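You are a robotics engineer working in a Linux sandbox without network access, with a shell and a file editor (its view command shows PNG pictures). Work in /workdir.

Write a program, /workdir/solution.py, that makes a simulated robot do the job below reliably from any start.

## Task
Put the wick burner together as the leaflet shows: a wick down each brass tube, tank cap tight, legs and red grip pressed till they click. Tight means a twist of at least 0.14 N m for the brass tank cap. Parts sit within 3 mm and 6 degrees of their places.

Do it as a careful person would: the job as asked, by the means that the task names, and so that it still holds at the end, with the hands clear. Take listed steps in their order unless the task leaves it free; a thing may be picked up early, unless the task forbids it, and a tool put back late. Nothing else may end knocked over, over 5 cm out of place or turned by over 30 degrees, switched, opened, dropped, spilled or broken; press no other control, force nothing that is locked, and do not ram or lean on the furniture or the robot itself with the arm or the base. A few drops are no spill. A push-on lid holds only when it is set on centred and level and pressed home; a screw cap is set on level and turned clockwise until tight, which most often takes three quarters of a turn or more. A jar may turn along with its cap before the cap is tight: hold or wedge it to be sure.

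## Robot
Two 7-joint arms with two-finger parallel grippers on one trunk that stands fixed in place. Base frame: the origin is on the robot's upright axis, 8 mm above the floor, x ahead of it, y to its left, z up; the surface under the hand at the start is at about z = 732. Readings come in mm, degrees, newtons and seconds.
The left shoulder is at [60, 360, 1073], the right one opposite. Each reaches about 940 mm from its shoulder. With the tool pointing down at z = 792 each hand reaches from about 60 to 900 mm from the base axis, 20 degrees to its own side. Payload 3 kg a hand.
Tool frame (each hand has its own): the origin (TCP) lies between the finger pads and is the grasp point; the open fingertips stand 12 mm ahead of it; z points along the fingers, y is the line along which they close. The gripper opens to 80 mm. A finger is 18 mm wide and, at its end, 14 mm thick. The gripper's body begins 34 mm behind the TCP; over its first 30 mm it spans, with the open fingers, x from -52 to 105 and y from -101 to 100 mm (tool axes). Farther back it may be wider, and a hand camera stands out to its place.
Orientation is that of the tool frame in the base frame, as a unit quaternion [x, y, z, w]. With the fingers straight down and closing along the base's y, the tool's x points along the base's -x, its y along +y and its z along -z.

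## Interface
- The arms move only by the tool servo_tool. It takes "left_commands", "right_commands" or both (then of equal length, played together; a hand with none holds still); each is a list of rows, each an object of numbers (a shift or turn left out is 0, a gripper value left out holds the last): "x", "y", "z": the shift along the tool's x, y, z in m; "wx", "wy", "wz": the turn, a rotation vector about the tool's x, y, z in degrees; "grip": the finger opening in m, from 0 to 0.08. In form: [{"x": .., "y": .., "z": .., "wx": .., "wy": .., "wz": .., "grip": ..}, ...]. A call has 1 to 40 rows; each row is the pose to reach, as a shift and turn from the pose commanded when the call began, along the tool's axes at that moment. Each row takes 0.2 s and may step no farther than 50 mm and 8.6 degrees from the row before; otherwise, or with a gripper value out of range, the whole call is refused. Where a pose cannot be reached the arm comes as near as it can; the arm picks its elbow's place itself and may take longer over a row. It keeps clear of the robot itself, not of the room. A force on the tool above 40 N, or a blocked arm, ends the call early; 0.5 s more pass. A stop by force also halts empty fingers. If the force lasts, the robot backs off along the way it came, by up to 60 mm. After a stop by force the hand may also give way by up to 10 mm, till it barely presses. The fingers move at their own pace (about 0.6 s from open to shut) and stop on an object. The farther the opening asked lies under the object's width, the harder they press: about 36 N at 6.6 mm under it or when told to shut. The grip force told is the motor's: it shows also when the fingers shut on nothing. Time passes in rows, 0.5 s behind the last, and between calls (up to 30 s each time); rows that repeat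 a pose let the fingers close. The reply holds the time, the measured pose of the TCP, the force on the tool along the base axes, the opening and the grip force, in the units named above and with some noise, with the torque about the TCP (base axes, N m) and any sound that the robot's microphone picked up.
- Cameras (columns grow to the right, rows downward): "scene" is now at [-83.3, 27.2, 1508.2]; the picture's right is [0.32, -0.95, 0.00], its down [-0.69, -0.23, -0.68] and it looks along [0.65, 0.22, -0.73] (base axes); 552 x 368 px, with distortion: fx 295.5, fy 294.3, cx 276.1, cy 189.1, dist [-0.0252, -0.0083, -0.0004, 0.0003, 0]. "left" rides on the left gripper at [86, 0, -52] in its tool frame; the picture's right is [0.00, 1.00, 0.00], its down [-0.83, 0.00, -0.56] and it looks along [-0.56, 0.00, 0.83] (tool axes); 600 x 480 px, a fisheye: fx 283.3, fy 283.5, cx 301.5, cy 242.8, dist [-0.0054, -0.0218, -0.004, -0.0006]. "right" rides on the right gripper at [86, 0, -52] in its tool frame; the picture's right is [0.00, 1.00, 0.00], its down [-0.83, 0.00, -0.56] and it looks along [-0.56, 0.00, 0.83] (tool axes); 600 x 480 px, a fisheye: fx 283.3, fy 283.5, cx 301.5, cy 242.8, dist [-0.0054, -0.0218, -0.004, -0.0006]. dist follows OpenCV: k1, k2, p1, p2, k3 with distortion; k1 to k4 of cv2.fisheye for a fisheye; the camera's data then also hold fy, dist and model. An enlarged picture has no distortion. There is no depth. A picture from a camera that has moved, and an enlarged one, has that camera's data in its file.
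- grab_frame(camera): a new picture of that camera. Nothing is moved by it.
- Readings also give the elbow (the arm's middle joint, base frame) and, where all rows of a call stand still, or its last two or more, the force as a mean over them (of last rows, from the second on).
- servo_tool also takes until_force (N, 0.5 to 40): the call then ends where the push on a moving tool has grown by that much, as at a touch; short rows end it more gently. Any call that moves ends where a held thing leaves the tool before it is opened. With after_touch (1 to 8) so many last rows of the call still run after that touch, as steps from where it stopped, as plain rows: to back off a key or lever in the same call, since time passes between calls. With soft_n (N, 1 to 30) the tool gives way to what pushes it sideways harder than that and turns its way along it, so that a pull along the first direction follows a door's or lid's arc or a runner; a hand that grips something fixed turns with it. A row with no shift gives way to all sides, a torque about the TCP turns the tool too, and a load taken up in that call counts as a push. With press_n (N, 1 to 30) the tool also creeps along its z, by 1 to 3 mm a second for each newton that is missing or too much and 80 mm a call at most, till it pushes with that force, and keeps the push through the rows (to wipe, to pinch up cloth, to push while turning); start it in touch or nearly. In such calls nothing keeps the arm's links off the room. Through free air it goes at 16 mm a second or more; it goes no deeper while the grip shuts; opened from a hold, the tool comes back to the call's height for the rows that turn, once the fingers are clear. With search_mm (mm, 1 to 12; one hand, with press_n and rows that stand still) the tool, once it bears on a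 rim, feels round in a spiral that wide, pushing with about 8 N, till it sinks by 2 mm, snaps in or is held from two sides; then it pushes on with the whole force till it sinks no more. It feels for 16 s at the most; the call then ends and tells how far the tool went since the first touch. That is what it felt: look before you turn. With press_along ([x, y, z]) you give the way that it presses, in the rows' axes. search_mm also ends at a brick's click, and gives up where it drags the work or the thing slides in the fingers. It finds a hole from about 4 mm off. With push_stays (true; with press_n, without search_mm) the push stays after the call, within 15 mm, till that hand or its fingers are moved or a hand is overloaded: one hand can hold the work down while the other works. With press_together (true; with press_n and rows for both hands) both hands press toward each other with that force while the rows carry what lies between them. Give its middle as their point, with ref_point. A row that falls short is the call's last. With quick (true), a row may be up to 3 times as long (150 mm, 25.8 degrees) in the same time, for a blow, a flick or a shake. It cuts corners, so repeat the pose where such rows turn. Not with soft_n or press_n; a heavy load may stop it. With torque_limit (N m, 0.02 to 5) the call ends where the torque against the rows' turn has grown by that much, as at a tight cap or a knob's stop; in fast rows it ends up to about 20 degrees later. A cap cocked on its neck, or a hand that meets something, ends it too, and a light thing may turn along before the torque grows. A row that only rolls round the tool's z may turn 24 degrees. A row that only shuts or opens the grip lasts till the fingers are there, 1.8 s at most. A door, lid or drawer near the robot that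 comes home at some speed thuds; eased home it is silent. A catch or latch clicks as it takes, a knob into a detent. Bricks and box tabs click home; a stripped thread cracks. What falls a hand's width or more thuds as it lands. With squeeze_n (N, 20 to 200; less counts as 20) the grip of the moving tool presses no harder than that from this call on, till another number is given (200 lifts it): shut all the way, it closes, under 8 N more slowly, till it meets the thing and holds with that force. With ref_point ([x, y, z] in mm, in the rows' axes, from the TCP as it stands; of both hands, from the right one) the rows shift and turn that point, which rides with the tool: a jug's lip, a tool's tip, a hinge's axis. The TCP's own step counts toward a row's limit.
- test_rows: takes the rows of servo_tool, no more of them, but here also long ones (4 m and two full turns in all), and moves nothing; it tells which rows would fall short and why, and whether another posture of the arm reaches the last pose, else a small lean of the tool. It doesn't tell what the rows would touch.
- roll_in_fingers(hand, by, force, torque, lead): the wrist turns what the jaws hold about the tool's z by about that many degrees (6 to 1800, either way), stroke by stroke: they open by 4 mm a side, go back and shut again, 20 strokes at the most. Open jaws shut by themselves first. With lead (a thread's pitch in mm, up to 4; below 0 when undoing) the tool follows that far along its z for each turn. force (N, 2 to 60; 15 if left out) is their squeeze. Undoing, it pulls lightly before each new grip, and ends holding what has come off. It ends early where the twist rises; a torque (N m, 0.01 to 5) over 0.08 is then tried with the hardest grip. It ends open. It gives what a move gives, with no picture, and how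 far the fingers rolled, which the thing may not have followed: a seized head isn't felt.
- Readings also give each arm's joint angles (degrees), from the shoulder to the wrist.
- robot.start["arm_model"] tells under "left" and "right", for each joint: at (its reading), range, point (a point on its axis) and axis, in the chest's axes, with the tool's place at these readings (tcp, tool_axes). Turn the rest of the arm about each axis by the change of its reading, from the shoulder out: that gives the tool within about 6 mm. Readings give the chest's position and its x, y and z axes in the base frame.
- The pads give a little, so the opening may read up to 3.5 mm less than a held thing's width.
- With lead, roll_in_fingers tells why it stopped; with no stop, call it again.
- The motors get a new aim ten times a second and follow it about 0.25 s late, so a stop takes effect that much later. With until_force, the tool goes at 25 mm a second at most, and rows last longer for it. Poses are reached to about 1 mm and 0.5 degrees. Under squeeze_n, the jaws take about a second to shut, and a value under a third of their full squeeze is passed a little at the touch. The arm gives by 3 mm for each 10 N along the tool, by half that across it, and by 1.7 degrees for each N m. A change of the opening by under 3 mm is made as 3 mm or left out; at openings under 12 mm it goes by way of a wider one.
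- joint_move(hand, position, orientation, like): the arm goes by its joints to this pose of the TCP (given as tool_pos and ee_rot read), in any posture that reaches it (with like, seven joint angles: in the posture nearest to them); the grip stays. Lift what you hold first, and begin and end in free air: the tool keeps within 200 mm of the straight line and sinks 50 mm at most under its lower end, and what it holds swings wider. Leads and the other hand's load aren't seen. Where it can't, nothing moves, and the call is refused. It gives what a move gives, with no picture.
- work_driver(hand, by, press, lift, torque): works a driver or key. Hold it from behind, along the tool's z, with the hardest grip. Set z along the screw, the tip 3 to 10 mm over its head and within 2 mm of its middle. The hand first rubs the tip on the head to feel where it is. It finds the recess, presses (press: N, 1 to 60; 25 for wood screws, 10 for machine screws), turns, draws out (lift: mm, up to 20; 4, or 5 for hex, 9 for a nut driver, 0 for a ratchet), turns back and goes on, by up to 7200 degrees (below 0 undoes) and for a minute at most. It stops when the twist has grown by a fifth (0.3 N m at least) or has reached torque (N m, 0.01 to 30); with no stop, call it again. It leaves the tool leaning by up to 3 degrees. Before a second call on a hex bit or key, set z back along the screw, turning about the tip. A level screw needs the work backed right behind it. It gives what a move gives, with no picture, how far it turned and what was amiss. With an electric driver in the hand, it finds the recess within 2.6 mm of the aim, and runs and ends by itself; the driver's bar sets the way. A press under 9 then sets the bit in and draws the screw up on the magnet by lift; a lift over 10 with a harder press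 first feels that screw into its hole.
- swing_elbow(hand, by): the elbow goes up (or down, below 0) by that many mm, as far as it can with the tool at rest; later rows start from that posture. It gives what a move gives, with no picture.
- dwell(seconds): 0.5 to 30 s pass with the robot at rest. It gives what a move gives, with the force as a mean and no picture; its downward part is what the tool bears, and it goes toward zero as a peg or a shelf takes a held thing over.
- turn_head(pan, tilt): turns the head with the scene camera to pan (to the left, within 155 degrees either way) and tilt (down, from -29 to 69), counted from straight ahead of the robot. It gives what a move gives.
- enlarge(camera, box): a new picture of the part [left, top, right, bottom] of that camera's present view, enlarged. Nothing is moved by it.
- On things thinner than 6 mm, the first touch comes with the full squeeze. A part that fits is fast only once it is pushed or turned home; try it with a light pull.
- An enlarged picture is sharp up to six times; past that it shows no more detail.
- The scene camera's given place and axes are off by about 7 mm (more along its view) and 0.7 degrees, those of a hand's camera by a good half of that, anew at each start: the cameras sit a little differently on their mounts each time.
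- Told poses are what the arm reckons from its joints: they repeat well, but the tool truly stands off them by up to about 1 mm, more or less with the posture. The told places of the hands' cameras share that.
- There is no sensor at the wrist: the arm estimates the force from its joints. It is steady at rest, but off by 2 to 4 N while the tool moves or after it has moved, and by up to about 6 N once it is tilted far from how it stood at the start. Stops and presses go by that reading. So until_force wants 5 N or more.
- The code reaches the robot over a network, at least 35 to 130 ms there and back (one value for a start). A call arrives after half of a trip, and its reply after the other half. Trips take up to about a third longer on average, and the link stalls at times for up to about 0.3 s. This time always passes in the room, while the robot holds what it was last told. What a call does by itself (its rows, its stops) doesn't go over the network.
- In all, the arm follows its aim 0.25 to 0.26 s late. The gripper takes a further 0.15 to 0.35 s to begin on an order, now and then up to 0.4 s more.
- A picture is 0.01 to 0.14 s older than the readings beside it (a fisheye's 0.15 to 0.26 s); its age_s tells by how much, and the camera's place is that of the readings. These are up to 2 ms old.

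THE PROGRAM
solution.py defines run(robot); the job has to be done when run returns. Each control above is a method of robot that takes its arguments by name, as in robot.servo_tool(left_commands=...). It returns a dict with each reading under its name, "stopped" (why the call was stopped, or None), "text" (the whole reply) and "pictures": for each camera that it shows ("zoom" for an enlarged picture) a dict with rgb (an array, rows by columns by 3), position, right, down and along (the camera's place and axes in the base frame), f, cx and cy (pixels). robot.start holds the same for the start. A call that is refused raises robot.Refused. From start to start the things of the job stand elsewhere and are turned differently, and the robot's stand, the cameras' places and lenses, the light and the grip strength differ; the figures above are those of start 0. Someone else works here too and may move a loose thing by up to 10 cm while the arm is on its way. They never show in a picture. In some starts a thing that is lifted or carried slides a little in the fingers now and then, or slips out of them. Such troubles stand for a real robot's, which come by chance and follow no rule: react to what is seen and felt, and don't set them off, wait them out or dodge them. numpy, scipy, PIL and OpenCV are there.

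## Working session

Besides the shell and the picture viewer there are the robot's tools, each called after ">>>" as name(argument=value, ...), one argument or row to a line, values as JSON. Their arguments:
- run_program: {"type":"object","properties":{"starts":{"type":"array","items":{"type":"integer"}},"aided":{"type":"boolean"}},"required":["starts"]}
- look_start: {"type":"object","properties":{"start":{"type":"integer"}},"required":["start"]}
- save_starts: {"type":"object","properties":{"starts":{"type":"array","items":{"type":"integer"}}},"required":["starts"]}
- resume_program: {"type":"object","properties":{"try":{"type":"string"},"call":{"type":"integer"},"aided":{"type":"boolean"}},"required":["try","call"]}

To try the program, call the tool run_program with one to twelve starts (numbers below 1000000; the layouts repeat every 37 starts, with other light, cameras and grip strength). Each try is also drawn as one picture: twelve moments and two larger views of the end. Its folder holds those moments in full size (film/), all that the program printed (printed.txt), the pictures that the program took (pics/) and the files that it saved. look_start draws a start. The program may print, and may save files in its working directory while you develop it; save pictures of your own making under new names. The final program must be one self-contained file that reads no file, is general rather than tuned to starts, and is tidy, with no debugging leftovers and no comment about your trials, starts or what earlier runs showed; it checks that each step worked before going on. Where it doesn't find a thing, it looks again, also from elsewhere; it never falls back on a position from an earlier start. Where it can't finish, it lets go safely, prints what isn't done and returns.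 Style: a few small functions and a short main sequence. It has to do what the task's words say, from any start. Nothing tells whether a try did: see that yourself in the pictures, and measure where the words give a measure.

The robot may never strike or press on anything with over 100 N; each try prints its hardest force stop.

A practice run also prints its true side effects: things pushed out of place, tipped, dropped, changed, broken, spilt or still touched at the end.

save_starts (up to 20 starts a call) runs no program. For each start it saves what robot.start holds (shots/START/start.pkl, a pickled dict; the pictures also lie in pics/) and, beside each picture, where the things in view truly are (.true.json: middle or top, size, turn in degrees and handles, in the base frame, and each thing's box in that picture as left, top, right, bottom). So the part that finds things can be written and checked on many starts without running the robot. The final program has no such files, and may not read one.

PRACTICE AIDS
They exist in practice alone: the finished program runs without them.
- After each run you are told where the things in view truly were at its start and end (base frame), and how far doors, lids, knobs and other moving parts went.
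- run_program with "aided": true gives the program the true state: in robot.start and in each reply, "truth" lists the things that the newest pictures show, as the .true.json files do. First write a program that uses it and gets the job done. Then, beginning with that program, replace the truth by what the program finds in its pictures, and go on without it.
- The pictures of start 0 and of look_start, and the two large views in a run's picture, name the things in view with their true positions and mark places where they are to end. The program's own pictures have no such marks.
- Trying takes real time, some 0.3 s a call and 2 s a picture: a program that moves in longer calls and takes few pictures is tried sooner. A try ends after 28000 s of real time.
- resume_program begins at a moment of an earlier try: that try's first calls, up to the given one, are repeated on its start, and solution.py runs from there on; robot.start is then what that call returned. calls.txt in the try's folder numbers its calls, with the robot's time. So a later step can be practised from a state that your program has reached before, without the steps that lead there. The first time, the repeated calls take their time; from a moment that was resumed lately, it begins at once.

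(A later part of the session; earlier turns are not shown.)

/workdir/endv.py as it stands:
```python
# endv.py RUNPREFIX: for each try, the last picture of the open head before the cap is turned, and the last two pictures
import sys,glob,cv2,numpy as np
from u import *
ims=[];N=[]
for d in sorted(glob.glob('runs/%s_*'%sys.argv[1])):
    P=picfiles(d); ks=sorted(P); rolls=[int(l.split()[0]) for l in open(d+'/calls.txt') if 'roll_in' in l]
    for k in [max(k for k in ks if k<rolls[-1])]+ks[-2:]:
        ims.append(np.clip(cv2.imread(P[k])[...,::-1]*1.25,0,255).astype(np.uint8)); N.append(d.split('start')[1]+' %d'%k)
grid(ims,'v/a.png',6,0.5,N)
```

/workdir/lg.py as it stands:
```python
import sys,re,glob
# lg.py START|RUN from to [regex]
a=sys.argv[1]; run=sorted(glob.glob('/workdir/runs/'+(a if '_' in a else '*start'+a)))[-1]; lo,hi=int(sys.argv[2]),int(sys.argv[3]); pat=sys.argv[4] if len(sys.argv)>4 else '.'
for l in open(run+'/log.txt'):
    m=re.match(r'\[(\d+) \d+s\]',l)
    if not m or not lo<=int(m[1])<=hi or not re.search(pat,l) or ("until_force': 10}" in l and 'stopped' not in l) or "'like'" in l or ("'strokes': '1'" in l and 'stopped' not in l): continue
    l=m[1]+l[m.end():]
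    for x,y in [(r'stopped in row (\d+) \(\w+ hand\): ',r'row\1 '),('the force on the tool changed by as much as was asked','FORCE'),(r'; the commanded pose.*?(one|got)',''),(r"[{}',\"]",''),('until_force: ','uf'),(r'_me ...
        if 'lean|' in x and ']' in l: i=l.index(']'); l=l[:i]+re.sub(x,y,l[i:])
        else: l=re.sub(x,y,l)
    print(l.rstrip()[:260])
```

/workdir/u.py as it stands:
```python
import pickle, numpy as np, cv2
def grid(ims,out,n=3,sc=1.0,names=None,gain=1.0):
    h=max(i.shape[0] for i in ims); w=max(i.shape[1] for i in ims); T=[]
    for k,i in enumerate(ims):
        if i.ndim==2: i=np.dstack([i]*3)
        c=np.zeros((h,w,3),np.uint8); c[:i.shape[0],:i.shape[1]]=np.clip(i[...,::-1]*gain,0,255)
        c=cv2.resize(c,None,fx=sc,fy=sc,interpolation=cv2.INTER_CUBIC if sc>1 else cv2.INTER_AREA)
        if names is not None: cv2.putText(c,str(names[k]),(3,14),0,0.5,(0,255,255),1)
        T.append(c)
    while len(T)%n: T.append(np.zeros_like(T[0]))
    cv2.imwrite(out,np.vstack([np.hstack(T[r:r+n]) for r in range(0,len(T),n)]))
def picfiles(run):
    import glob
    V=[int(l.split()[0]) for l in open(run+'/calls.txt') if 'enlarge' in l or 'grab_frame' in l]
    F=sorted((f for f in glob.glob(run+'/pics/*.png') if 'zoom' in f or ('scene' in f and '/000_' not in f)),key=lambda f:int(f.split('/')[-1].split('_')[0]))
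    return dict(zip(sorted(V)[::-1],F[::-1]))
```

>>> run_program(
  starts=[227,229,230,232,233,235,237,238,239,242,243,244],
)

```text
start 227: the program ran to its end; ended at 1405 s after 623 calls; force stops 0; side effects: none; picture: runs/034_start227/film.png
truly, at the start (base frame, mm): wick burner tank middle [689.0, -130.0, 791.0], turned -77.0 degrees; cotton wick middle [502.0, 275.0, 782.0], turned 11.0 degrees; cotton wick middle [532.0, 280.0, 782.0], turned 11.0 degrees; cotton wick middle [561.0, 286.0, 782.0], turned 11.0 degrees; cotton wick middle [590.0, 292.0, 782.0], turned 11.0 degrees; cotton wick middle [620.0, 297.0, 782.0], turned 11.0 degrees; cotton wick middle [649.0, 303.0, 782.0], turned 11.0 degrees; cotton wick middle [679.0, 309.0, 782.0], turned 11.0 degrees; cotton wick middle [708.0, 314.0, 782.0], turned 11.0 degrees; small pierced sleeve middle [650.0, -452.0, 789.0], turned -6.0 degrees; large pierced sleeve middle [776.0, -326.0, 789.0], turned -169.0 degrees; burner jacket middle [802.0, -474.0, 801.0], turned -169.0 degrees; flame spreader middle [656.0, -365.0, 770.0], turned -169.0 degrees; pan ring middle [578.0, 169.0, 769.0], turned 100.0 degrees; burner leg middle [663.0, -557.0, 834.0], turned -169.0 degrees; burner leg middle [712.0, -548.0, 834.0], turned -169.0 degrees
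truly, at the end (base frame, mm): wick burner tank middle [689.0, -132.0, 791.0], turned -78.0 degrees; cotton wick middle [714.0, -167.0, 820.0], turned -24.0 degrees; cotton wick middle [731.0, -141.0, 820.0], turned -14.0 degrees; cotton wick middle [647.0, -124.0, 820.0], turned -18.0 degrees; cotton wick middle [665.0, -97.0, 820.0], turned -17.0 degrees; cotton wick middle [697.0, -90.0, 820.0], turned -7.0 degrees; cotton wick middle [682.0, -174.0, 820.0], turned -17.0 degrees; cotton wick middle [724.0, -108.0, 820.0], turned -16.0 degrees; cotton wick middle [654.0, -156.0, 820.0], turned -27.0 degrees; small pierced sleeve middle [688.0, -133.0, 859.0], turned 36.0 degrees; large pierced sleeve middle [689.0, -132.0, 859.0], turned -137.0 degrees; burner jacket middle [689.0, -132.0, 871.0], turned -164.0 degrees; flame spreader middle [689.0, -133.0, 897.0], turned -152.0 degrees; pan ring middle [683.0, -125.0, 935.0], turned 42.0 degrees; burner leg middle [787.0, -112.0, 865.0], turned -84.0 degrees; burner leg middle [658.0, -227.0, 865.0], turned -105.0 degrees
The burner is assembled.

start 229: the program ran to its end; ended at 1493 s after 689 calls; force stops 0; side effects: none; picture: runs/034_start229/film.png
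truly, at the start (base frame, mm): wick burner tank middle [645.0, -5.0, 789.0], turned -93.0 degrees; cotton wick middle [602.0, 432.0, 780.0], turned -5.0 degrees; cotton wick middle [632.0, 430.0, 780.0], turned -5.0 degrees; cotton wick middle [662.0, 427.0, 780.0], turned -5.0 degrees; cotton wick middle [692.0, 424.0, 780.0], turned -5.0 degrees; cotton wick middle [722.0, 422.0, 780.0], turned -5.0 degrees; cotton wick middle [752.0, 419.0, 780.0], turned -5.0 degrees; cotton wick middle [782.0, 417.0, 780.0], turned -5.0 degrees; cotton wick middle [812.0, 414.0, 780.0], turned -5.0 degrees; small pierced sleeve middle [493.0, -337.0, 783.0], turned -112.0 degrees; large pierced sleeve middle [701.0, -221.0, 787.0], turned 175.0 degrees; burner jacket middle [715.0, -386.0, 799.0], turned 8.0 degrees; flame spreader middle [575.0, -225.0, 769.0], turned 175.0 degrees; pan ring middle [708.0, 243.0, 767.0], turned -89.0 degrees; burner leg middle [529.0, -411.0, 833.0], turned 175.0 degrees; burner leg middle [578.0, -416.0, 833.0], turned 175.0 degrees
truly, at the end (base frame, mm): wick burner tank middle [644.0, -10.0, 789.0], turned -96.0 degrees; cotton wick middle [624.0, -47.0, 818.0], turned -50.0 degrees; cotton wick middle [656.0, -51.0, 818.0], turned -51.0 degrees; cotton wick middle [681.0, -30.0, 818.0], turned -50.0 degrees; cotton wick middle [685.0, 2.0, 818.0], turned -52.0 degrees; cotton wick middle [664.0, 28.0, 818.0], turned -57.0 degrees; cotton wick middle [603.0, -22.0, 818.0], turned -63.0 degrees; cotton wick middle [632.0, 31.0, 818.0], turned -38.0 degrees; cotton wick middle [606.0, 11.0, 818.0], turned -34.0 degrees; small pierced sleeve middle [643.0, -10.0, 857.0], turned -78.0 degrees; large pierced sleeve middle [644.0,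 -10.0, 857.0], turned 168.0 degrees; burner jacket middle [644.0, -10.0, 869.0], turned 39.0 degrees; flame spreader middle [644.0, -10.0, 896.0], turned -160.0 degrees; pan ring middle [653.0, -10.0, 933.0], turned -96.0 degrees; burner leg middle [743.0, -19.0, 864.0], turned -129.0 degrees; burner leg middle [586.0, -91.0, 864.0], turned -149.0 degrees
391 the red grip is not where it should be
The burner is assembled.

start 230: the program ran to its end; ended at 1319 s after 621 calls; force stops 1, the hardest at 40 N; side effects: none; picture: runs/034_start230/film.png
truly, at the start (base frame, mm): wick burner tank middle [665.0, -311.0, 794.0], turned -91.0 degrees; cotton wick middle [595.0, 123.0, 785.0], turned -6.0 degrees; cotton wick middle [625.0, 120.0, 785.0], turned -6.0 degrees; cotton wick middle [655.0, 117.0, 785.0], turned -6.0 degrees; cotton wick middle [685.0, 114.0, 785.0], turned -6.0 degrees; cotton wick middle [714.0, 111.0, 785.0], turned -6.0 degrees; cotton wick middle [744.0, 108.0, 785.0], turned -6.0 degrees; cotton wick middle [774.0, 105.0, 785.0], turned -6.0 degrees; cotton wick middle [804.0, 101.0, 785.0], turned -6.0 degrees; small pierced sleeve middle [556.0, -609.0, 792.0], turned 174.0 degrees; large pierced sleeve middle [684.0, -532.0, 792.0], turned 174.0 degrees; burner jacket middle [683.0, -699.0, 804.0], turned 169.0 degrees; flame spreader middle [559.0, -534.0, 773.0], turned 174.0 degrees; pan ring middle [683.0, -53.0, 772.0], turned 174.0 degrees; burner leg middle [509.0, -720.0, 837.0], turned 174.0 degrees; burner leg middle [559.0, -725.0, 837.0], turned 174.0 degrees
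truly, at the end (base frame, mm): wick burner tank middle [666.0, -313.0, 794.0], turned -91.0 degrees; cotton wick middle [649.0, -352.0, 823.0], turned -47.0 degrees; cotton wick middle [681.0, -353.0, 823.0], turned -43.0 degrees; cotton wick middle [705.0, -330.0, 823.0], turned -44.0 degrees; cotton wick middle [706.0, -297.0, 823.0], turned -36.0 degrees; cotton wick middle [625.0, -329.0, 823.0], turned -45.0 degrees; cotton wick middle [683.0, -273.0, 823.0], turned -47.0 degrees; cotton wick middle [626.0, -295.0, 823.0], turned -56.0 degrees; cotton wick middle [649.0, -273.0, 823.0], turned -26.0 degrees; small pierced sleeve middle [666.0, -313.0, 862.0], turned -123.0 degrees; large pierced sleeve middle [666.0, -313.0, 862.0], turned -150.0 degrees; burner jacket middle [666.0, -314.0, 874.0], turned -163.0 degrees; flame spreader middle [667.0, -314.0, 900.0], turned -157.0 degrees; pan ring middle [662.0, -321.0, 938.0], turned 148.0 degrees; burner leg middle [766.0, -315.0, 868.0], turned -97.0 degrees; burner leg middle [614.0, -398.0, 868.0], turned -118.0 degrees
The burner is assembled.

start 232: the program ran to its end; ended at 1294 s after 607 calls; force stops 0; side effects: none; picture: runs/034_start232/film.png
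truly, at the start (base frame, mm): wick burner tank middle [729.0, -301.0, 788.0], turned -92.0 degrees; cotton wick middle [573.0, 119.0, 779.0], turned -1.0 degrees; cotton wick middle [603.0, 119.0, 779.0], turned -1.0 degrees; cotton wick middle [633.0, 119.0, 779.0], turned -1.0 degrees; cotton wick middle [663.0, 118.0, 779.0], turned -1.0 degrees; cotton wick middle [693.0, 118.0, 779.0], turned -1.0 degrees; cotton wick middle [723.0, 118.0, 779.0], turned -1.0 degrees; cotton wick middle [753.0, 117.0, 779.0], turned -1.0 degrees; cotton wick middle [783.0, 117.0, 779.0], turned -1.0 degrees; small pierced sleeve middle [600.0, -613.0, 786.0], turned 179.0 degrees; large pierced sleeve middle [721.0, -524.0, 786.0], turned 179.0 degrees; burner jacket middle [717.0, -674.0, 798.0], turned 179.0 degrees; flame spreader middle [596.0, -538.0, 767.0], turned 179.0 degrees; pan ring middle [676.0, -48.0, 766.0], turned 179.0 degrees; burner leg middle [564.0, -728.0, 831.0], turned 179.0 degrees; burner leg middle [614.0, -728.0, 831.0], turned 179.0 degrees
truly, at the end (base frame, mm): wick burner tank middle [730.0, -301.0, 788.0], turned -93.0 degrees; cotton wick middle [770.0, -286.0, 817.0], turned -33.0 degrees; cotton wick middle [769.0, -320.0, 817.0], turned -29.0 degrees; cotton wick middle [744.0, -342.0, 817.0], turned -44.0 degrees; cotton wick middle [689.0, -316.0, 817.0], turned -34.0 degrees; cotton wick middle [691.0, -283.0, 817.0], turned -28.0 degrees; cotton wick middle [712.0, -340.0, 817.0], turned -53.0 degrees; cotton wick middle [716.0, -261.0, 817.0], turned -34.0 degrees; cotton wick middle [749.0, -263.0, 817.0], turned -43.0 degrees; small pierced sleeve middle [730.0, -301.0, 856.0], turned -108.0 degrees; large pierced sleeve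 middle [731.0, -301.0, 856.0], turned -124.0 degrees; burner jacket middle [730.0, -301.0, 868.0], turned -163.0 degrees; flame spreader middle [731.0, -301.0, 894.0], turned -154.0 degrees; pan ring middle [725.0, -309.0, 932.0], turned 147.0 degrees; burner leg middle [684.0, -212.0, 862.0], turned -175.0 degrees; burner leg middle [676.0, -385.0, 862.0], turned -122.0 degrees
The burner is assembled.

start 233: the program ran to its end; ended at 1364 s after 629 calls; force stops 0; side effects: none; picture: runs/034_start233/film.png
truly, at the start (base frame, mm): wick burner tank middle [706.0, -219.0, 781.0], turned -88.0 degrees; cotton wick middle [591.0, 196.0, 772.0], turned 3.0 degrees; cotton wick middle [621.0, 198.0, 772.0], turned 3.0 degrees; cotton wick middle [651.0, 199.0, 772.0], turned 3.0 degrees; cotton wick middle [681.0, 201.0, 772.0], turned 3.0 degrees; cotton wick middle [711.0, 203.0, 772.0], turned 3.0 degrees; cotton wick middle [741.0, 205.0, 772.0], turned 3.0 degrees; cotton wick middle [771.0, 207.0, 772.0], turned 3.0 degrees; cotton wick middle [801.0, 208.0, 772.0], turned 3.0 degrees; small pierced sleeve middle [593.0, -588.0, 775.0], turned 108.0 degrees; large pierced sleeve middle [778.0, -428.0, 779.0], turned -177.0 degrees; burner jacket middle [784.0, -578.0, 791.0], turned -177.0 degrees; flame spreader middle [645.0, -476.0, 761.0], turned -41.0 degrees; pan ring middle [747.0, 56.0, 759.0], turned -63.0 degrees; burner leg middle [634.0, -641.0, 825.0], turned -177.0 degrees; burner leg middle [684.0, -639.0, 825.0], turned -177.0 degrees
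truly, at the end (base frame, mm): wick burner tank middle [706.0, -221.0, 781.0], turned -89.0 degrees; cotton wick middle [746.0, -236.0, 810.0], turned -34.0 degrees; cotton wick middle [723.0, -260.0, 810.0], turned -25.0 degrees; cotton wick middle [745.0, -203.0, 810.0], turned -25.0 degrees; cotton wick middle [690.0, -261.0, 810.0], turned -45.0 degrees; cotton wick middle [721.0, -180.0, 810.0], turned -40.0 degrees; cotton wick middle [667.0, -238.0, 810.0], turned -46.0 degrees; cotton wick middle [689.0, -181.0, 810.0], turned -25.0 degrees; cotton wick middle [666.0, -206.0, 810.0], turned -42.0 degrees; small pierced sleeve middle [707.0, -221.0, 849.0], turned 115.0 degrees; large pierced sleeve middle [706.0, -221.0, 849.0], turned -96.0 degrees; burner jacket middle [706.0, -221.0, 861.0], turned -162.0 degrees; flame spreader middle [706.0, -220.0, 888.0], turned -9.0 degrees; pan ring middle [701.0, -213.0, 925.0], turned 32.0 degrees; burner leg middle [654.0, -135.0, 856.0], turned -175.0 degrees; burner leg middle [658.0, -308.0, 856.0], turned -116.0 degrees
The burner is assembled.

start 235: the program ran to its end; ended at 1341 s after 615 calls; force stops 0; side effects: none; picture: runs/034_start235/film.png
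truly, at the start (base frame, mm): wick burner tank middle [711.0, -271.0, 784.0], turned -87.0 degrees; cotton wick middle [533.0, 148.0, 775.0], turned 3.0 degrees; cotton wick middle [563.0, 149.0, 775.0], turned 3.0 degrees; cotton wick middle [593.0, 151.0, 775.0], turned 3.0 degrees; cotton wick middle [623.0, 153.0, 775.0], turned 3.0 degrees; cotton wick middle [653.0, 155.0, 775.0], turned 3.0 degrees; cotton wick middle [683.0, 156.0, 775.0], turned 3.0 degrees; cotton wick middle [713.0, 158.0, 775.0], turned 3.0 degrees; cotton wick middle [743.0, 160.0, 775.0], turned 3.0 degrees; small pierced sleeve middle [616.0, -574.0, 782.0], turned -176.0 degrees; large pierced sleeve middle [729.0, -476.0, 782.0], turned -176.0 degrees; burner jacket middle [737.0, -626.0, 794.0], turned -176.0 degrees; flame spreader middle [606.0, -500.0, 763.0], turned -176.0 degrees; pan ring middle [599.0, 2.0, 762.0], turned 166.0 degrees; burner leg middle [589.0, -691.0, 827.0], turned -176.0 degrees; burner leg middle [638.0, -688.0, 827.0], turned -176.0 degrees
truly, at the end (base frame, mm): wick burner tank middle [712.0, -271.0, 784.0], turned -87.0 degrees; cotton wick middle [726.0, -231.0, 813.0], turned -30.0 degrees; cotton wick middle [750.0, -253.0, 813.0], turned -32.0 degrees; cotton wick middle [753.0, -286.0, 813.0], turned -34.0 degrees; cotton wick middle [674.0, -290.0, 813.0], turned -23.0 degrees; cotton wick middle [672.0, -257.0, 813.0], turned -23.0 degrees; cotton wick middle [698.0, -312.0, 813.0], turned -33.0 degrees; cotton wick middle [693.0, -232.0, 813.0], turned -51.0 degrees; cotton wick middle [730.0, -310.0, 813.0], turned -16.0 degrees; small pierced sleeve middle [711.0, -271.0, 852.0], turned -118.0 degrees; large pierced sleeve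 middle [712.0, -271.0, 852.0], turned -154.0 degrees; burner jacket middle [713.0, -272.0, 864.0], turned -150.0 degrees; flame spreader middle [712.0, -271.0, 890.0], turned 167.0 degrees; pan ring middle [707.0, -280.0, 928.0], turned 153.0 degrees; burner leg middle [658.0, -187.0, 858.0], turned -173.0 degrees; burner leg middle [666.0, -360.0, 858.0], turned -113.0 degrees
The burner is assembled.

start 237: the program ran to its end; ended at 1361 s after 637 calls; force stops 0; side effects: none; picture: runs/034_start237/film.png
truly, at the start (base frame, mm): wick burner tank middle [621.0, -225.0, 793.0], turned -174.0 degrees; cotton wick middle [539.0, 200.0, 784.0], turned 3.0 degrees; cotton wick middle [569.0, 201.0, 784.0], turned 3.0 degrees; cotton wick middle [599.0, 203.0, 784.0], turned 3.0 degrees; cotton wick middle [629.0, 204.0, 784.0], turned 3.0 degrees; cotton wick middle [659.0, 205.0, 784.0], turned 3.0 degrees; cotton wick middle [689.0, 207.0, 784.0], turned 3.0 degrees; cotton wick middle [719.0, 208.0, 784.0], turned 3.0 degrees; cotton wick middle [749.0, 209.0, 784.0], turned 3.0 degrees; small pierced sleeve middle [533.0, -586.0, 787.0], turned -74.0 degrees; large pierced sleeve middle [723.0, -434.0, 791.0], turned -177.0 degrees; burner jacket middle [728.0, -584.0, 803.0], turned -177.0 degrees; flame spreader middle [599.0, -455.0, 773.0], turned -177.0 degrees; pan ring middle [628.0, 54.0, 771.0], turned -14.0 degrees; burner leg middle [577.0, -646.0, 837.0], turned -177.0 degrees; burner leg middle [627.0, -644.0, 837.0], turned -177.0 degrees
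truly, at the end (base frame, mm): wick burner tank middle [620.0, -225.0, 793.0], turned -174.0 degrees; cotton wick middle [641.0, -263.0, 822.0], turned -42.0 degrees; cotton wick middle [662.0, -238.0, 822.0], turned -21.0 degrees; cotton wick middle [608.0, -266.0, 822.0], turned -40.0 degrees; cotton wick middle [658.0, -205.0, 822.0], turned -20.0 degrees; cotton wick middle [582.0, -245.0, 822.0], turned -44.0 degrees; cotton wick middle [632.0, -184.0, 822.0], turned -34.0 degrees; cotton wick middle [579.0, -212.0, 822.0], turned -26.0 degrees; cotton wick middle [600.0, -188.0, 822.0], turned -34.0 degrees; small pierced sleeve middle [620.0, -225.0, 861.0], turned -62.0 degrees; large pierced sleeve middle [621.0, -225.0, 861.0], turned -164.0 degrees; burner jacket middle [621.0, -224.0, 873.0], turned -149.0 degrees; flame spreader middle [621.0, -224.0, 900.0], turned -152.0 degrees; pan ring middle [628.0, -219.0, 937.0], turned -54.0 degrees; burner leg middle [702.0, -166.0, 868.0], turned -161.0 degrees; burner leg middle [529.0, -184.0, 868.0], turned -140.0 degrees
The burner is assembled.

start 238: the program ran to its end; ended at 1410 s after 657 calls; force stops 0; side effects: none; picture: runs/034_start238/film.png
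truly, at the start (base frame, mm): wick burner tank middle [679.0, -206.0, 779.0], turned -92.0 degrees; cotton wick middle [579.0, 224.0, 770.0], turned -3.0 degrees; cotton wick middle [609.0, 222.0, 770.0], turned -3.0 degrees; cotton wick middle [639.0, 220.0, 770.0], turned -3.0 degrees; cotton wick middle [669.0, 219.0, 770.0], turned -3.0 degrees; cotton wick middle [699.0, 217.0, 770.0], turned -3.0 degrees; cotton wick middle [729.0, 216.0, 770.0], turned -3.0 degrees; cotton wick middle [759.0, 214.0, 770.0], turned -3.0 degrees; cotton wick middle [789.0, 212.0, 770.0], turned -3.0 degrees; small pierced sleeve middle [574.0, -509.0, 777.0], turned 177.0 degrees; large pierced sleeve middle [699.0, -426.0, 777.0], turned 177.0 degrees; burner jacket middle [689.0, -575.0, 789.0], turned 177.0 degrees; flame spreader middle [573.0, -434.0, 758.0], turned 177.0 degrees; pan ring middle [734.0, 30.0, 757.0], turned 86.0 degrees; burner leg middle [533.0, -622.0, 822.0], turned 177.0 degrees; burner leg middle [583.0, -625.0, 822.0], turned 177.0 degrees
truly, at the end (base frame, mm): wick burner tank middle [679.0, -208.0, 779.0], turned -94.0 degrees; cotton wick middle [717.0, -227.0, 808.0], turned -42.0 degrees; cotton wick middle [692.0, -249.0, 808.0], turned -47.0 degrees; cotton wick middle [720.0, -195.0, 808.0], turned -41.0 degrees; cotton wick middle [660.0, -247.0, 808.0], turned -54.0 degrees; cotton wick middle [698.0, -170.0, 808.0], turned -56.0 degrees; cotton wick middle [638.0, -222.0, 808.0], turned -19.0 degrees; cotton wick middle [665.0, -168.0, 808.0], turned -41.0 degrees; cotton wick middle [640.0, -189.0, 808.0], turned -40.0 degrees; small pierced sleeve middle [678.0, -208.0, 847.0], turned -122.0 degrees; large pierced sleeve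 middle [679.0, -208.0, 847.0], turned -75.0 degrees; burner jacket middle [678.0, -208.0, 859.0], turned -158.0 degrees; flame spreader middle [679.0, -208.0, 885.0], turned -155.0 degrees; pan ring middle [675.0, -199.0, 923.0], turned 26.0 degrees; burner leg middle [779.0, -215.0, 853.0], turned -106.0 degrees; burner leg middle [623.0, -291.0, 853.0], turned -123.0 degrees
405 the small sleeve is not where it should be
The burner is assembled.

start 239: the program ran to its end; ended at 1345 s after 616 calls; force stops 0; side effects: none; picture: runs/034_start239/film.png
truly, at the start (base frame, mm): wick burner tank middle [732.0, -151.0, 776.0], turned -82.0 degrees; cotton wick middle [539.0, 250.0, 767.0], turned 9.0 degrees; cotton wick middle [569.0, 254.0, 767.0], turned 9.0 degrees; cotton wick middle [599.0, 259.0, 767.0], turned 9.0 degrees; cotton wick middle [628.0, 263.0, 767.0], turned 9.0 degrees; cotton wick middle [658.0, 268.0, 767.0], turned 9.0 degrees; cotton wick middle [688.0, 272.0, 767.0], turned 9.0 degrees; cotton wick middle [717.0, 277.0, 767.0], turned 9.0 degrees; cotton wick middle [747.0, 281.0, 767.0], turned 9.0 degrees; small pierced sleeve middle [682.0, -469.0, 774.0], turned -171.0 degrees; large pierced sleeve middle [788.0, -362.0, 774.0], turned -171.0 degrees; burner jacket middle [808.0, -511.0, 786.0], turned -171.0 degrees; flame spreader middle [666.0, -395.0, 756.0], turned -171.0 degrees; pan ring middle [640.0, 112.0, 754.0], turned 116.0 degrees; burner leg middle [665.0, -588.0, 820.0], turned -171.0 degrees; burner leg middle [714.0, -580.0, 820.0], turned -171.0 degrees
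truly, at the end (base frame, mm): wick burner tank middle [732.0, -154.0, 776.0], turned -83.0 degrees; cotton wick middle [774.0, -165.0, 805.0], turned -34.0 degrees; cotton wick middle [753.0, -191.0, 805.0], turned -22.0 degrees; cotton wick middle [721.0, -195.0, 805.0], turned -14.0 degrees; cotton wick middle [769.0, -133.0, 805.0], turned -20.0 degrees; cotton wick middle [695.0, -175.0, 805.0], turned 2.0 degrees; cotton wick middle [743.0, -113.0, 805.0], turned -42.0 degrees; cotton wick middle [690.0, -141.0, 805.0], turned -26.0 degrees; cotton wick middle [711.0, -116.0, 805.0], turned -12.0 degrees; small pierced sleeve middle [731.0, -153.0, 844.0], turned -99.0 degrees; large pierced sleeve middle [733.0, -153.0, 844.0], turned -176.0 degrees; burner jacket middle [732.0, -153.0, 856.0], turned -141.0 degrees; flame spreader middle [733.0, -153.0, 883.0], turned -145.0 degrees; pan ring middle [727.0, -146.0, 920.0], turned 37.0 degrees; burner leg middle [831.0, -141.0, 851.0], turned -89.0 degrees; burner leg middle [693.0, -246.0, 851.0], turned -109.0 degrees
The burner is assembled.

start 242: the program ran to its end; ended at 1377 s after 619 calls; force stops 0; side effects: none; picture: runs/034_start242/film.png
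truly, at the start (base frame, mm): wick burner tank middle [711.0, -115.0, 781.0], turned -87.0 degrees; cotton wick middle [553.0, 282.0, 772.0], turned 8.0 degrees; cotton wick middle [583.0, 286.0, 772.0], turned 8.0 degrees; cotton wick middle [613.0, 290.0, 772.0], turned 8.0 degrees; cotton wick middle [642.0, 294.0, 772.0], turned 8.0 degrees; cotton wick middle [672.0, 298.0, 772.0], turned 8.0 degrees; cotton wick middle [702.0, 302.0, 772.0], turned 8.0 degrees; cotton wick middle [732.0, 306.0, 772.0], turned 8.0 degrees; cotton wick middle [761.0, 310.0, 772.0], turned 8.0 degrees; small pierced sleeve middle [649.0, -435.0, 779.0], turned -175.0 degrees; large pierced sleeve middle [760.0, -334.0, 779.0], turned -175.0 degrees; burner jacket middle [772.0, -484.0, 791.0], turned -175.0 degrees; flame spreader middle [637.0, -361.0, 761.0], turned -175.0 degrees; pan ring middle [703.0, 143.0, 759.0], turned 85.0 degrees; burner leg middle [625.0, -553.0, 825.0], turned -175.0 degrees; burner leg middle [674.0, -548.0, 825.0], turned -175.0 degrees
truly, at the end (base frame, mm): wick burner tank middle [711.0, -118.0, 781.0], turned -89.0 degrees; cotton wick middle [751.0, -134.0, 810.0], turned -30.0 degrees; cotton wick middle [729.0, -158.0, 810.0], turned -29.0 degrees; cotton wick middle [694.0, -79.0, 810.0], turned -4.0 degrees; cotton wick middle [750.0, -101.0, 810.0], turned -71.0 degrees; cotton wick middle [696.0, -158.0, 810.0], turned -21.0 degrees; cotton wick middle [727.0, -78.0, 810.0], turned -21.0 degrees; cotton wick middle [672.0, -135.0, 810.0], turned -55.0 degrees; cotton wick middle [671.0, -103.0, 810.0], turned -39.0 degrees; small pierced sleeve middle [711.0, -119.0, 849.0], turned -124.0 degrees; large pierced sleeve middle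 [711.0, -118.0, 849.0], turned -163.0 degrees; burner jacket middle [711.0, -119.0, 861.0], turned -145.0 degrees; flame spreader middle [710.0, -119.0, 888.0], turned -134.0 degrees; pan ring middle [707.0, -110.0, 925.0], turned 31.0 degrees; burner leg middle [811.0, -116.0, 856.0], turned -103.0 degrees; burner leg middle [663.0, -206.0, 856.0], turned -123.0 degrees
The burner is assembled.

start 243: the program ran to its end; ended at 1433 s after 645 calls; force stops 0; side effects: none; picture: runs/034_start243/film.png
truly, at the start (base frame, mm): wick burner tank middle [731.0, -300.0, 792.0], turned -89.0 degrees; cotton wick middle [562.0, 104.0, 783.0], turned 1.0 degrees; cotton wick middle [592.0, 104.0, 783.0], turned 1.0 degrees; cotton wick middle [622.0, 105.0, 783.0], turned 1.0 degrees; cotton wick middle [652.0, 105.0, 783.0], turned 1.0 degrees; cotton wick middle [682.0, 106.0, 783.0], turned 1.0 degrees; cotton wick middle [712.0, 106.0, 783.0], turned 1.0 degrees; cotton wick middle [742.0, 106.0, 783.0], turned 1.0 degrees; cotton wick middle [772.0, 107.0, 783.0], turned 1.0 degrees; small pierced sleeve middle [542.0, -640.0, 788.0], turned 172.0 degrees; large pierced sleeve middle [727.0, -536.0, 790.0], turned -179.0 degrees; burner jacket middle [727.0, -686.0, 802.0], turned -179.0 degrees; flame spreader middle [602.0, -553.0, 772.0], turned -179.0 degrees; pan ring middle [618.0, -51.0, 770.0], turned -82.0 degrees; burner leg middle [575.0, -743.0, 836.0], turned -179.0 degrees; burner leg middle [625.0, -743.0, 836.0], turned -179.0 degrees
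truly, at the end (base frame, mm): wick burner tank middle [732.0, -301.0, 792.0], turned -90.0 degrees; cotton wick middle [748.0, -262.0, 821.0], turned -26.0 degrees; cotton wick middle [771.0, -285.0, 821.0], turned -26.0 degrees; cotton wick middle [771.0, -318.0, 821.0], turned -35.0 degrees; cotton wick middle [748.0, -341.0, 821.0], turned -36.0 degrees; cotton wick middle [692.0, -284.0, 821.0], turned -26.0 degrees; cotton wick middle [692.0, -318.0, 821.0], turned -36.0 degrees; cotton wick middle [715.0, -262.0, 821.0], turned -12.0 degrees; cotton wick middle [716.0, -341.0, 821.0], turned -40.0 degrees; small pierced sleeve middle [731.0, -301.0, 860.0], turned 175.0 degrees; large pierced sleeve middle [732.0, -301.0, 860.0], turned -151.0 degrees; burner jacket middle [732.0, -301.0, 872.0], turned -154.0 degrees; flame spreader middle [732.0, -301.0, 899.0], turned -159.0 degrees; pan ring middle [727.0, -309.0, 936.0], turned 150.0 degrees; burner leg middle [682.0, -215.0, 867.0], turned -110.0 degrees; burner leg middle [682.0, -388.0, 867.0], turned -117.0 degrees
484 the jacket is not where it should be
The burner is assembled.

start 244: the program ran to its end; ended at 1924 s after 826 calls; force stops 0; side effects: none; picture: runs/034_start244/film.png
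truly, at the start (base frame, mm): wick burner tank middle [685.0, -59.0, 780.0], turned -96.0 degrees; cotton wick middle [640.0, 372.0, 771.0], turned -10.0 degrees; cotton wick middle [670.0, 367.0, 771.0], turned -10.0 degrees; cotton wick middle [699.0, 361.0, 771.0], turned -10.0 degrees; cotton wick middle [729.0, 356.0, 771.0], turned -10.0 degrees; cotton wick middle [758.0, 350.0, 771.0], turned -10.0 degrees; cotton wick middle [788.0, 345.0, 771.0], turned -10.0 degrees; cotton wick middle [817.0, 339.0, 771.0], turned -10.0 degrees; cotton wick middle [847.0, 334.0, 771.0], turned -10.0 degrees; small pierced sleeve middle [543.0, -354.0, 778.0], turned 170.0 degrees; large pierced sleeve middle [677.0, -288.0, 778.0], turned 170.0 degrees; burner jacket middle [648.0, -435.0, 790.0], turned 170.0 degrees; flame spreader middle [551.0, -280.0, 760.0], turned 170.0 degrees; pan ring middle [741.0, 205.0, 758.0], turned 66.0 degrees; burner leg middle [488.0, -461.0, 824.0], turned 170.0 degrees; burner leg middle [537.0, -470.0, 824.0], turned 170.0 degrees
truly, at the end (base frame, mm): wick burner tank middle [687.0, -59.0, 780.0], turned -95.0 degrees; cotton wick middle [699.0, -100.0, 809.0], turned -47.0 degrees; cotton wick middle [724.0, -79.0, 809.0], turned -56.0 degrees; cotton wick middle [728.0, -46.0, 809.0], turned -50.0 degrees; cotton wick middle [666.0, -96.0, 809.0], turned -45.0 degrees; cotton wick middle [707.0, -21.0, 809.0], turned -33.0 degrees; cotton wick middle [645.0, -71.0, 809.0], turned -50.0 degrees; cotton wick middle [674.0, -17.0, 809.0], turned -51.0 degrees; cotton wick middle [648.0, -38.0, 809.0], turned -25.0 degrees; small pierced sleeve middle [687.0, -60.0, 848.0], turned -91.0 degrees; large pierced sleeve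 middle [686.0, -58.0, 848.0], turned -169.0 degrees; burner jacket middle [687.0, -58.0, 860.0], turned -135.0 degrees; flame spreader middle [686.0, -59.0, 887.0], turned -175.0 degrees; pan ring middle [682.0, -51.0, 924.0], turned 24.0 degrees; burner leg middle [629.0, -140.0, 855.0], turned -156.0 degrees; burner leg middle [645.0, 32.0, 855.0], turned -77.0 degrees
451 the small sleeve is not where it should be
470 the small sleeve is not where it should be
The burner is assembled.
```

```bash
cd /workdir; python3 lg.py 034_start230 0 9999 '40 N|force on the tool (rose|went|exce)|limit' | head; grep -n "stopped" runs/034_start230/log.txt | grep -v "as much as was asked" | grep -v twist | cut -c1-420; echo; python3 lg.py 034_start244 385 560 | cut -c1-200 | head -90
```

```text
200 r t406 squeeze_n: 20 [743.6 104.8 803.0] F [0.2 -0.5 -0.3] op 7.0 10.2 stopped: row1 the force on the tool passed its limit at 40 N (the readings are from after the stop) [22.6 65.5 17.9 63.7 -27.8 33.9 18.0]
133:[200 813s]    r t406 {'squeeze_n': 20} [743.6, 104.8, 803.0] F [0.2, -0.5, -0.3] op 7.0 10.2 {'stopped': 'stopped in row 1 (right hand): the force on the tool passed its limit at 40 N (the readings are from after the stop); the commanded pose is now the measured one'} [22.6, 65.5, 17.9, 63.7, -27.8, 33.9, 18.0]

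385 o088 r122 [0.68] [685.5 -58.0 736.1] lean 0.0 d [-0.1 0.2 0.0] rot [0. 0. 0.0]
393 r t966 roll [727.3 -149.9 803.7] F [-0.9 0.3 -1.6] op 46.5 0.0 stopped: the twist at the wrist rose to the torque asked for fingers rolled: 11.0 strokes: 2
396 o089 r122 [0.68] [685.8 -57.5 736.0] lean 0.0 d [0.2 0.5 -0.0] rot [0. 0. 0.]
398 r t989 roll [727.5 -150.1 804.2] F [-0.9 -0.6 -2.4] op 46.6 0.0 stopped: the twist at the wrist rose to the torque asked for fingers rolled: 2.0 strokes: 2
401 o090 r122 [0.67] [685.5 -57.7 735.9] lean 0.0 d [-0.2 -0.2 -0.0] rot [0. 0. -0.0]
403 r t1012 roll [727.4 -150.5 804.3] F [-2.4 -0.3 -1.0] op 46.6 0.0 stopped: the twist at the wrist rose to the torque asked for fingers rolled: 2.0 strokes: 2
408 o091 r122 [0.73 0.78] [685.6 -58.9 737.] lean 0.0 d [0.0 -1.2 1.0] rot [0. 0. 0.2]
408 o092_confirm r16 [0.82 0.88] [727.2 -149.9 784.8] lean 0.6
408 CONFIRM tank cap [-0.13 0.96 -0.2] 0.6 [0.8 0.8]
408 DONE tank cap 0
408 plan red grip cost 31 hop 6+14 left w20 weak0 tilts [-19 70]
415 o093 r10 [0.79] [499.1 -217.2 742.3] lean 88.6 d [1.5 -0.1 -3.8] rot [0.1 0.7 0.6]
417 o094 r10 [0.57 0.79] [497.6 -216.8 745.8] lean 88.0 d [-1.4 0.4 3.4] rot [0.1 0.6 -0.]
419 l t1044 uf7 [481.6 -213.8 754.0] F [0.2 1.4 3.0] op 29.0 0.0
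420 l t1047 squeeze_n: 20 [481.6 -213.8 754.1] F [0.2 1.5 2.7] op 19.5 17.4 [28.9 57.3 30.2 90.2 -64.9 37.9 83.5]
421 l t1048 squeeze_n: 200 [481.6 -213.8 754.1] F [0.1 1.7 2.9] op 19.0 36.2 [28.9 57.3 30.2 90.2 -64.9 37.9 83.5]
427 o095_hold r10 [0.79] [584.4 -48.5 938.9] lean 0.9 d [-0.3 0.2 -0.1] rot [-0.6 -0.4 0.]
428 o096 r122 [0.68] [687.3 -58.4 736.4] lean 0.0 d [1.7 0.5 -0.5] rot [0. 0. -0.0]
430 o097_hold r10 [0.79] [587.0 -47.6 813.9] lean 0.5 d [-0. 0.4 0.0] rot [-0.2 0.0 0.]
431 o098 r122 [0.56 0.31] [686.5 -58.2 736.6] lean 0.0 d [-0.8 0.2 0.2] rot [0. 0. -0.0]
433 l t1072 uf7 [579.1 -50.9 808.6] F [1.2 -1.7 3.7] op 19.0 35.9 stopped: row11 FORCE
433 height [0.45 -0.67 1.55]
434 l t1076 press_n: 28 [579.3 -51.0 807.0] F [-6.2 4.8 27.2] op 19.0 36.4 heard: snap
444 o099 r122 [0.75 0.69] [686.7 -59.2 735.8] lean 0.0 d [0.2 -0.9 -0.7] rot [0. 0. -0.2]
444 o100_confirm r10 [0.81 0.71] [586.9 -49.0 789.8] lean 0.5
444 CONFIRM red grip [0.61 -0.26 -0.02] 0.5 [0.8 0.7]
444 DONE red grip 0
444 plan small sleeve cost 23 hop 10+3 left w59 weak0 tilts [39 -30]
451 o101 r30 [0.11] [398.8 153.1 769.5] lean 69.6 d [-1.7 -6.2 -0.0] rot [0.4 0.1 -1.1]
451 SETBACK the small sleeve is not where it should be
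458 o102_burner r122 [0.68 0.66] [686.3 -59.0 736.9] lean 0.0
465 o103_inspect r30 [0.64 0.61] [397.9 158.6 770.5] lean 69.4
465 plan small sleeve cost 23 hop 10+3 left w59 weak0 tilts [39 -30]
470 o104 r30 [0.13] [395.9 151.3 770.1] lean 69.8 d [-2.0 -7.3 -0.3] rot [0.4 0.2 -1.1]
470 SETBACK the small sleeve is not where it should be
477 o105_burner r122 [0.59 0.66] [686.3 -59.3 737.4] lean 0.0
484 o106_inspect r30 [0.19 0.61] [398.4 143.0 774.7] lean 68.5
489 o107_inspect r30 [0.39 0.54] [403.2 143.2 776.5] lean 67.6
494 seek small sleeve 0.43 [288. 102. 778.] 77 1
501 o108_inspect r30 [0.00 0.06] [287.9 101.9 777.5] lean 76.7
501 seek small sleeve 0.41 [294. 126. 768.] 76 1
509 o109_inspect r30 [0.00 0.06] [293.7 125.5 768.1] lean 76.3
515 seek small sleeve 0.62 [675. -217. 774.] 66 1
519 o110_inspect r30 [0.13 0.09] [675.3 -217.0 773.5] lean 65.7
519 seek small sleeve 0.44 [679. -63. 836.] 5 1
524 o111_inspect r30 [0.19 0.16] [678.9 -62.8 836.4] lean 5.2
524 seek small sleeve 0.41 [669. -62. 805.] 50 1
529 o112_inspect r30 [0.24 0.21] [669.0 -61.5 804.5] lean 50.5
536 seek small sleeve 0.43 [405. 142. 765.] 66 1
541 o113_inspect r30 [0.27 0.60] [409.7 140.8 768.1] lean 68.8
547 seek small sleeve 0.42 [676. -100. 810.] 54 1
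551 o114_inspect r30 [0.32 0.22] [676.3 -100.1 810.0] lean 54.4
551 seek small sleeve 0.42 [633. -58. 847.] 89 1
555 o115_inspect r30 [0.29 0.31] [632.7 -57.5 846.9] lean 89.1
555 seek small sleeve 0.41 [672. -68. 804.] 50 1
559 o116_inspect r30 [0.29 0.31] [671.9 -68.4 803.6] lean 49.7
```

```bash
cd /workdir; python3 endv.py 034 && echo ok
```

```text
ok
```

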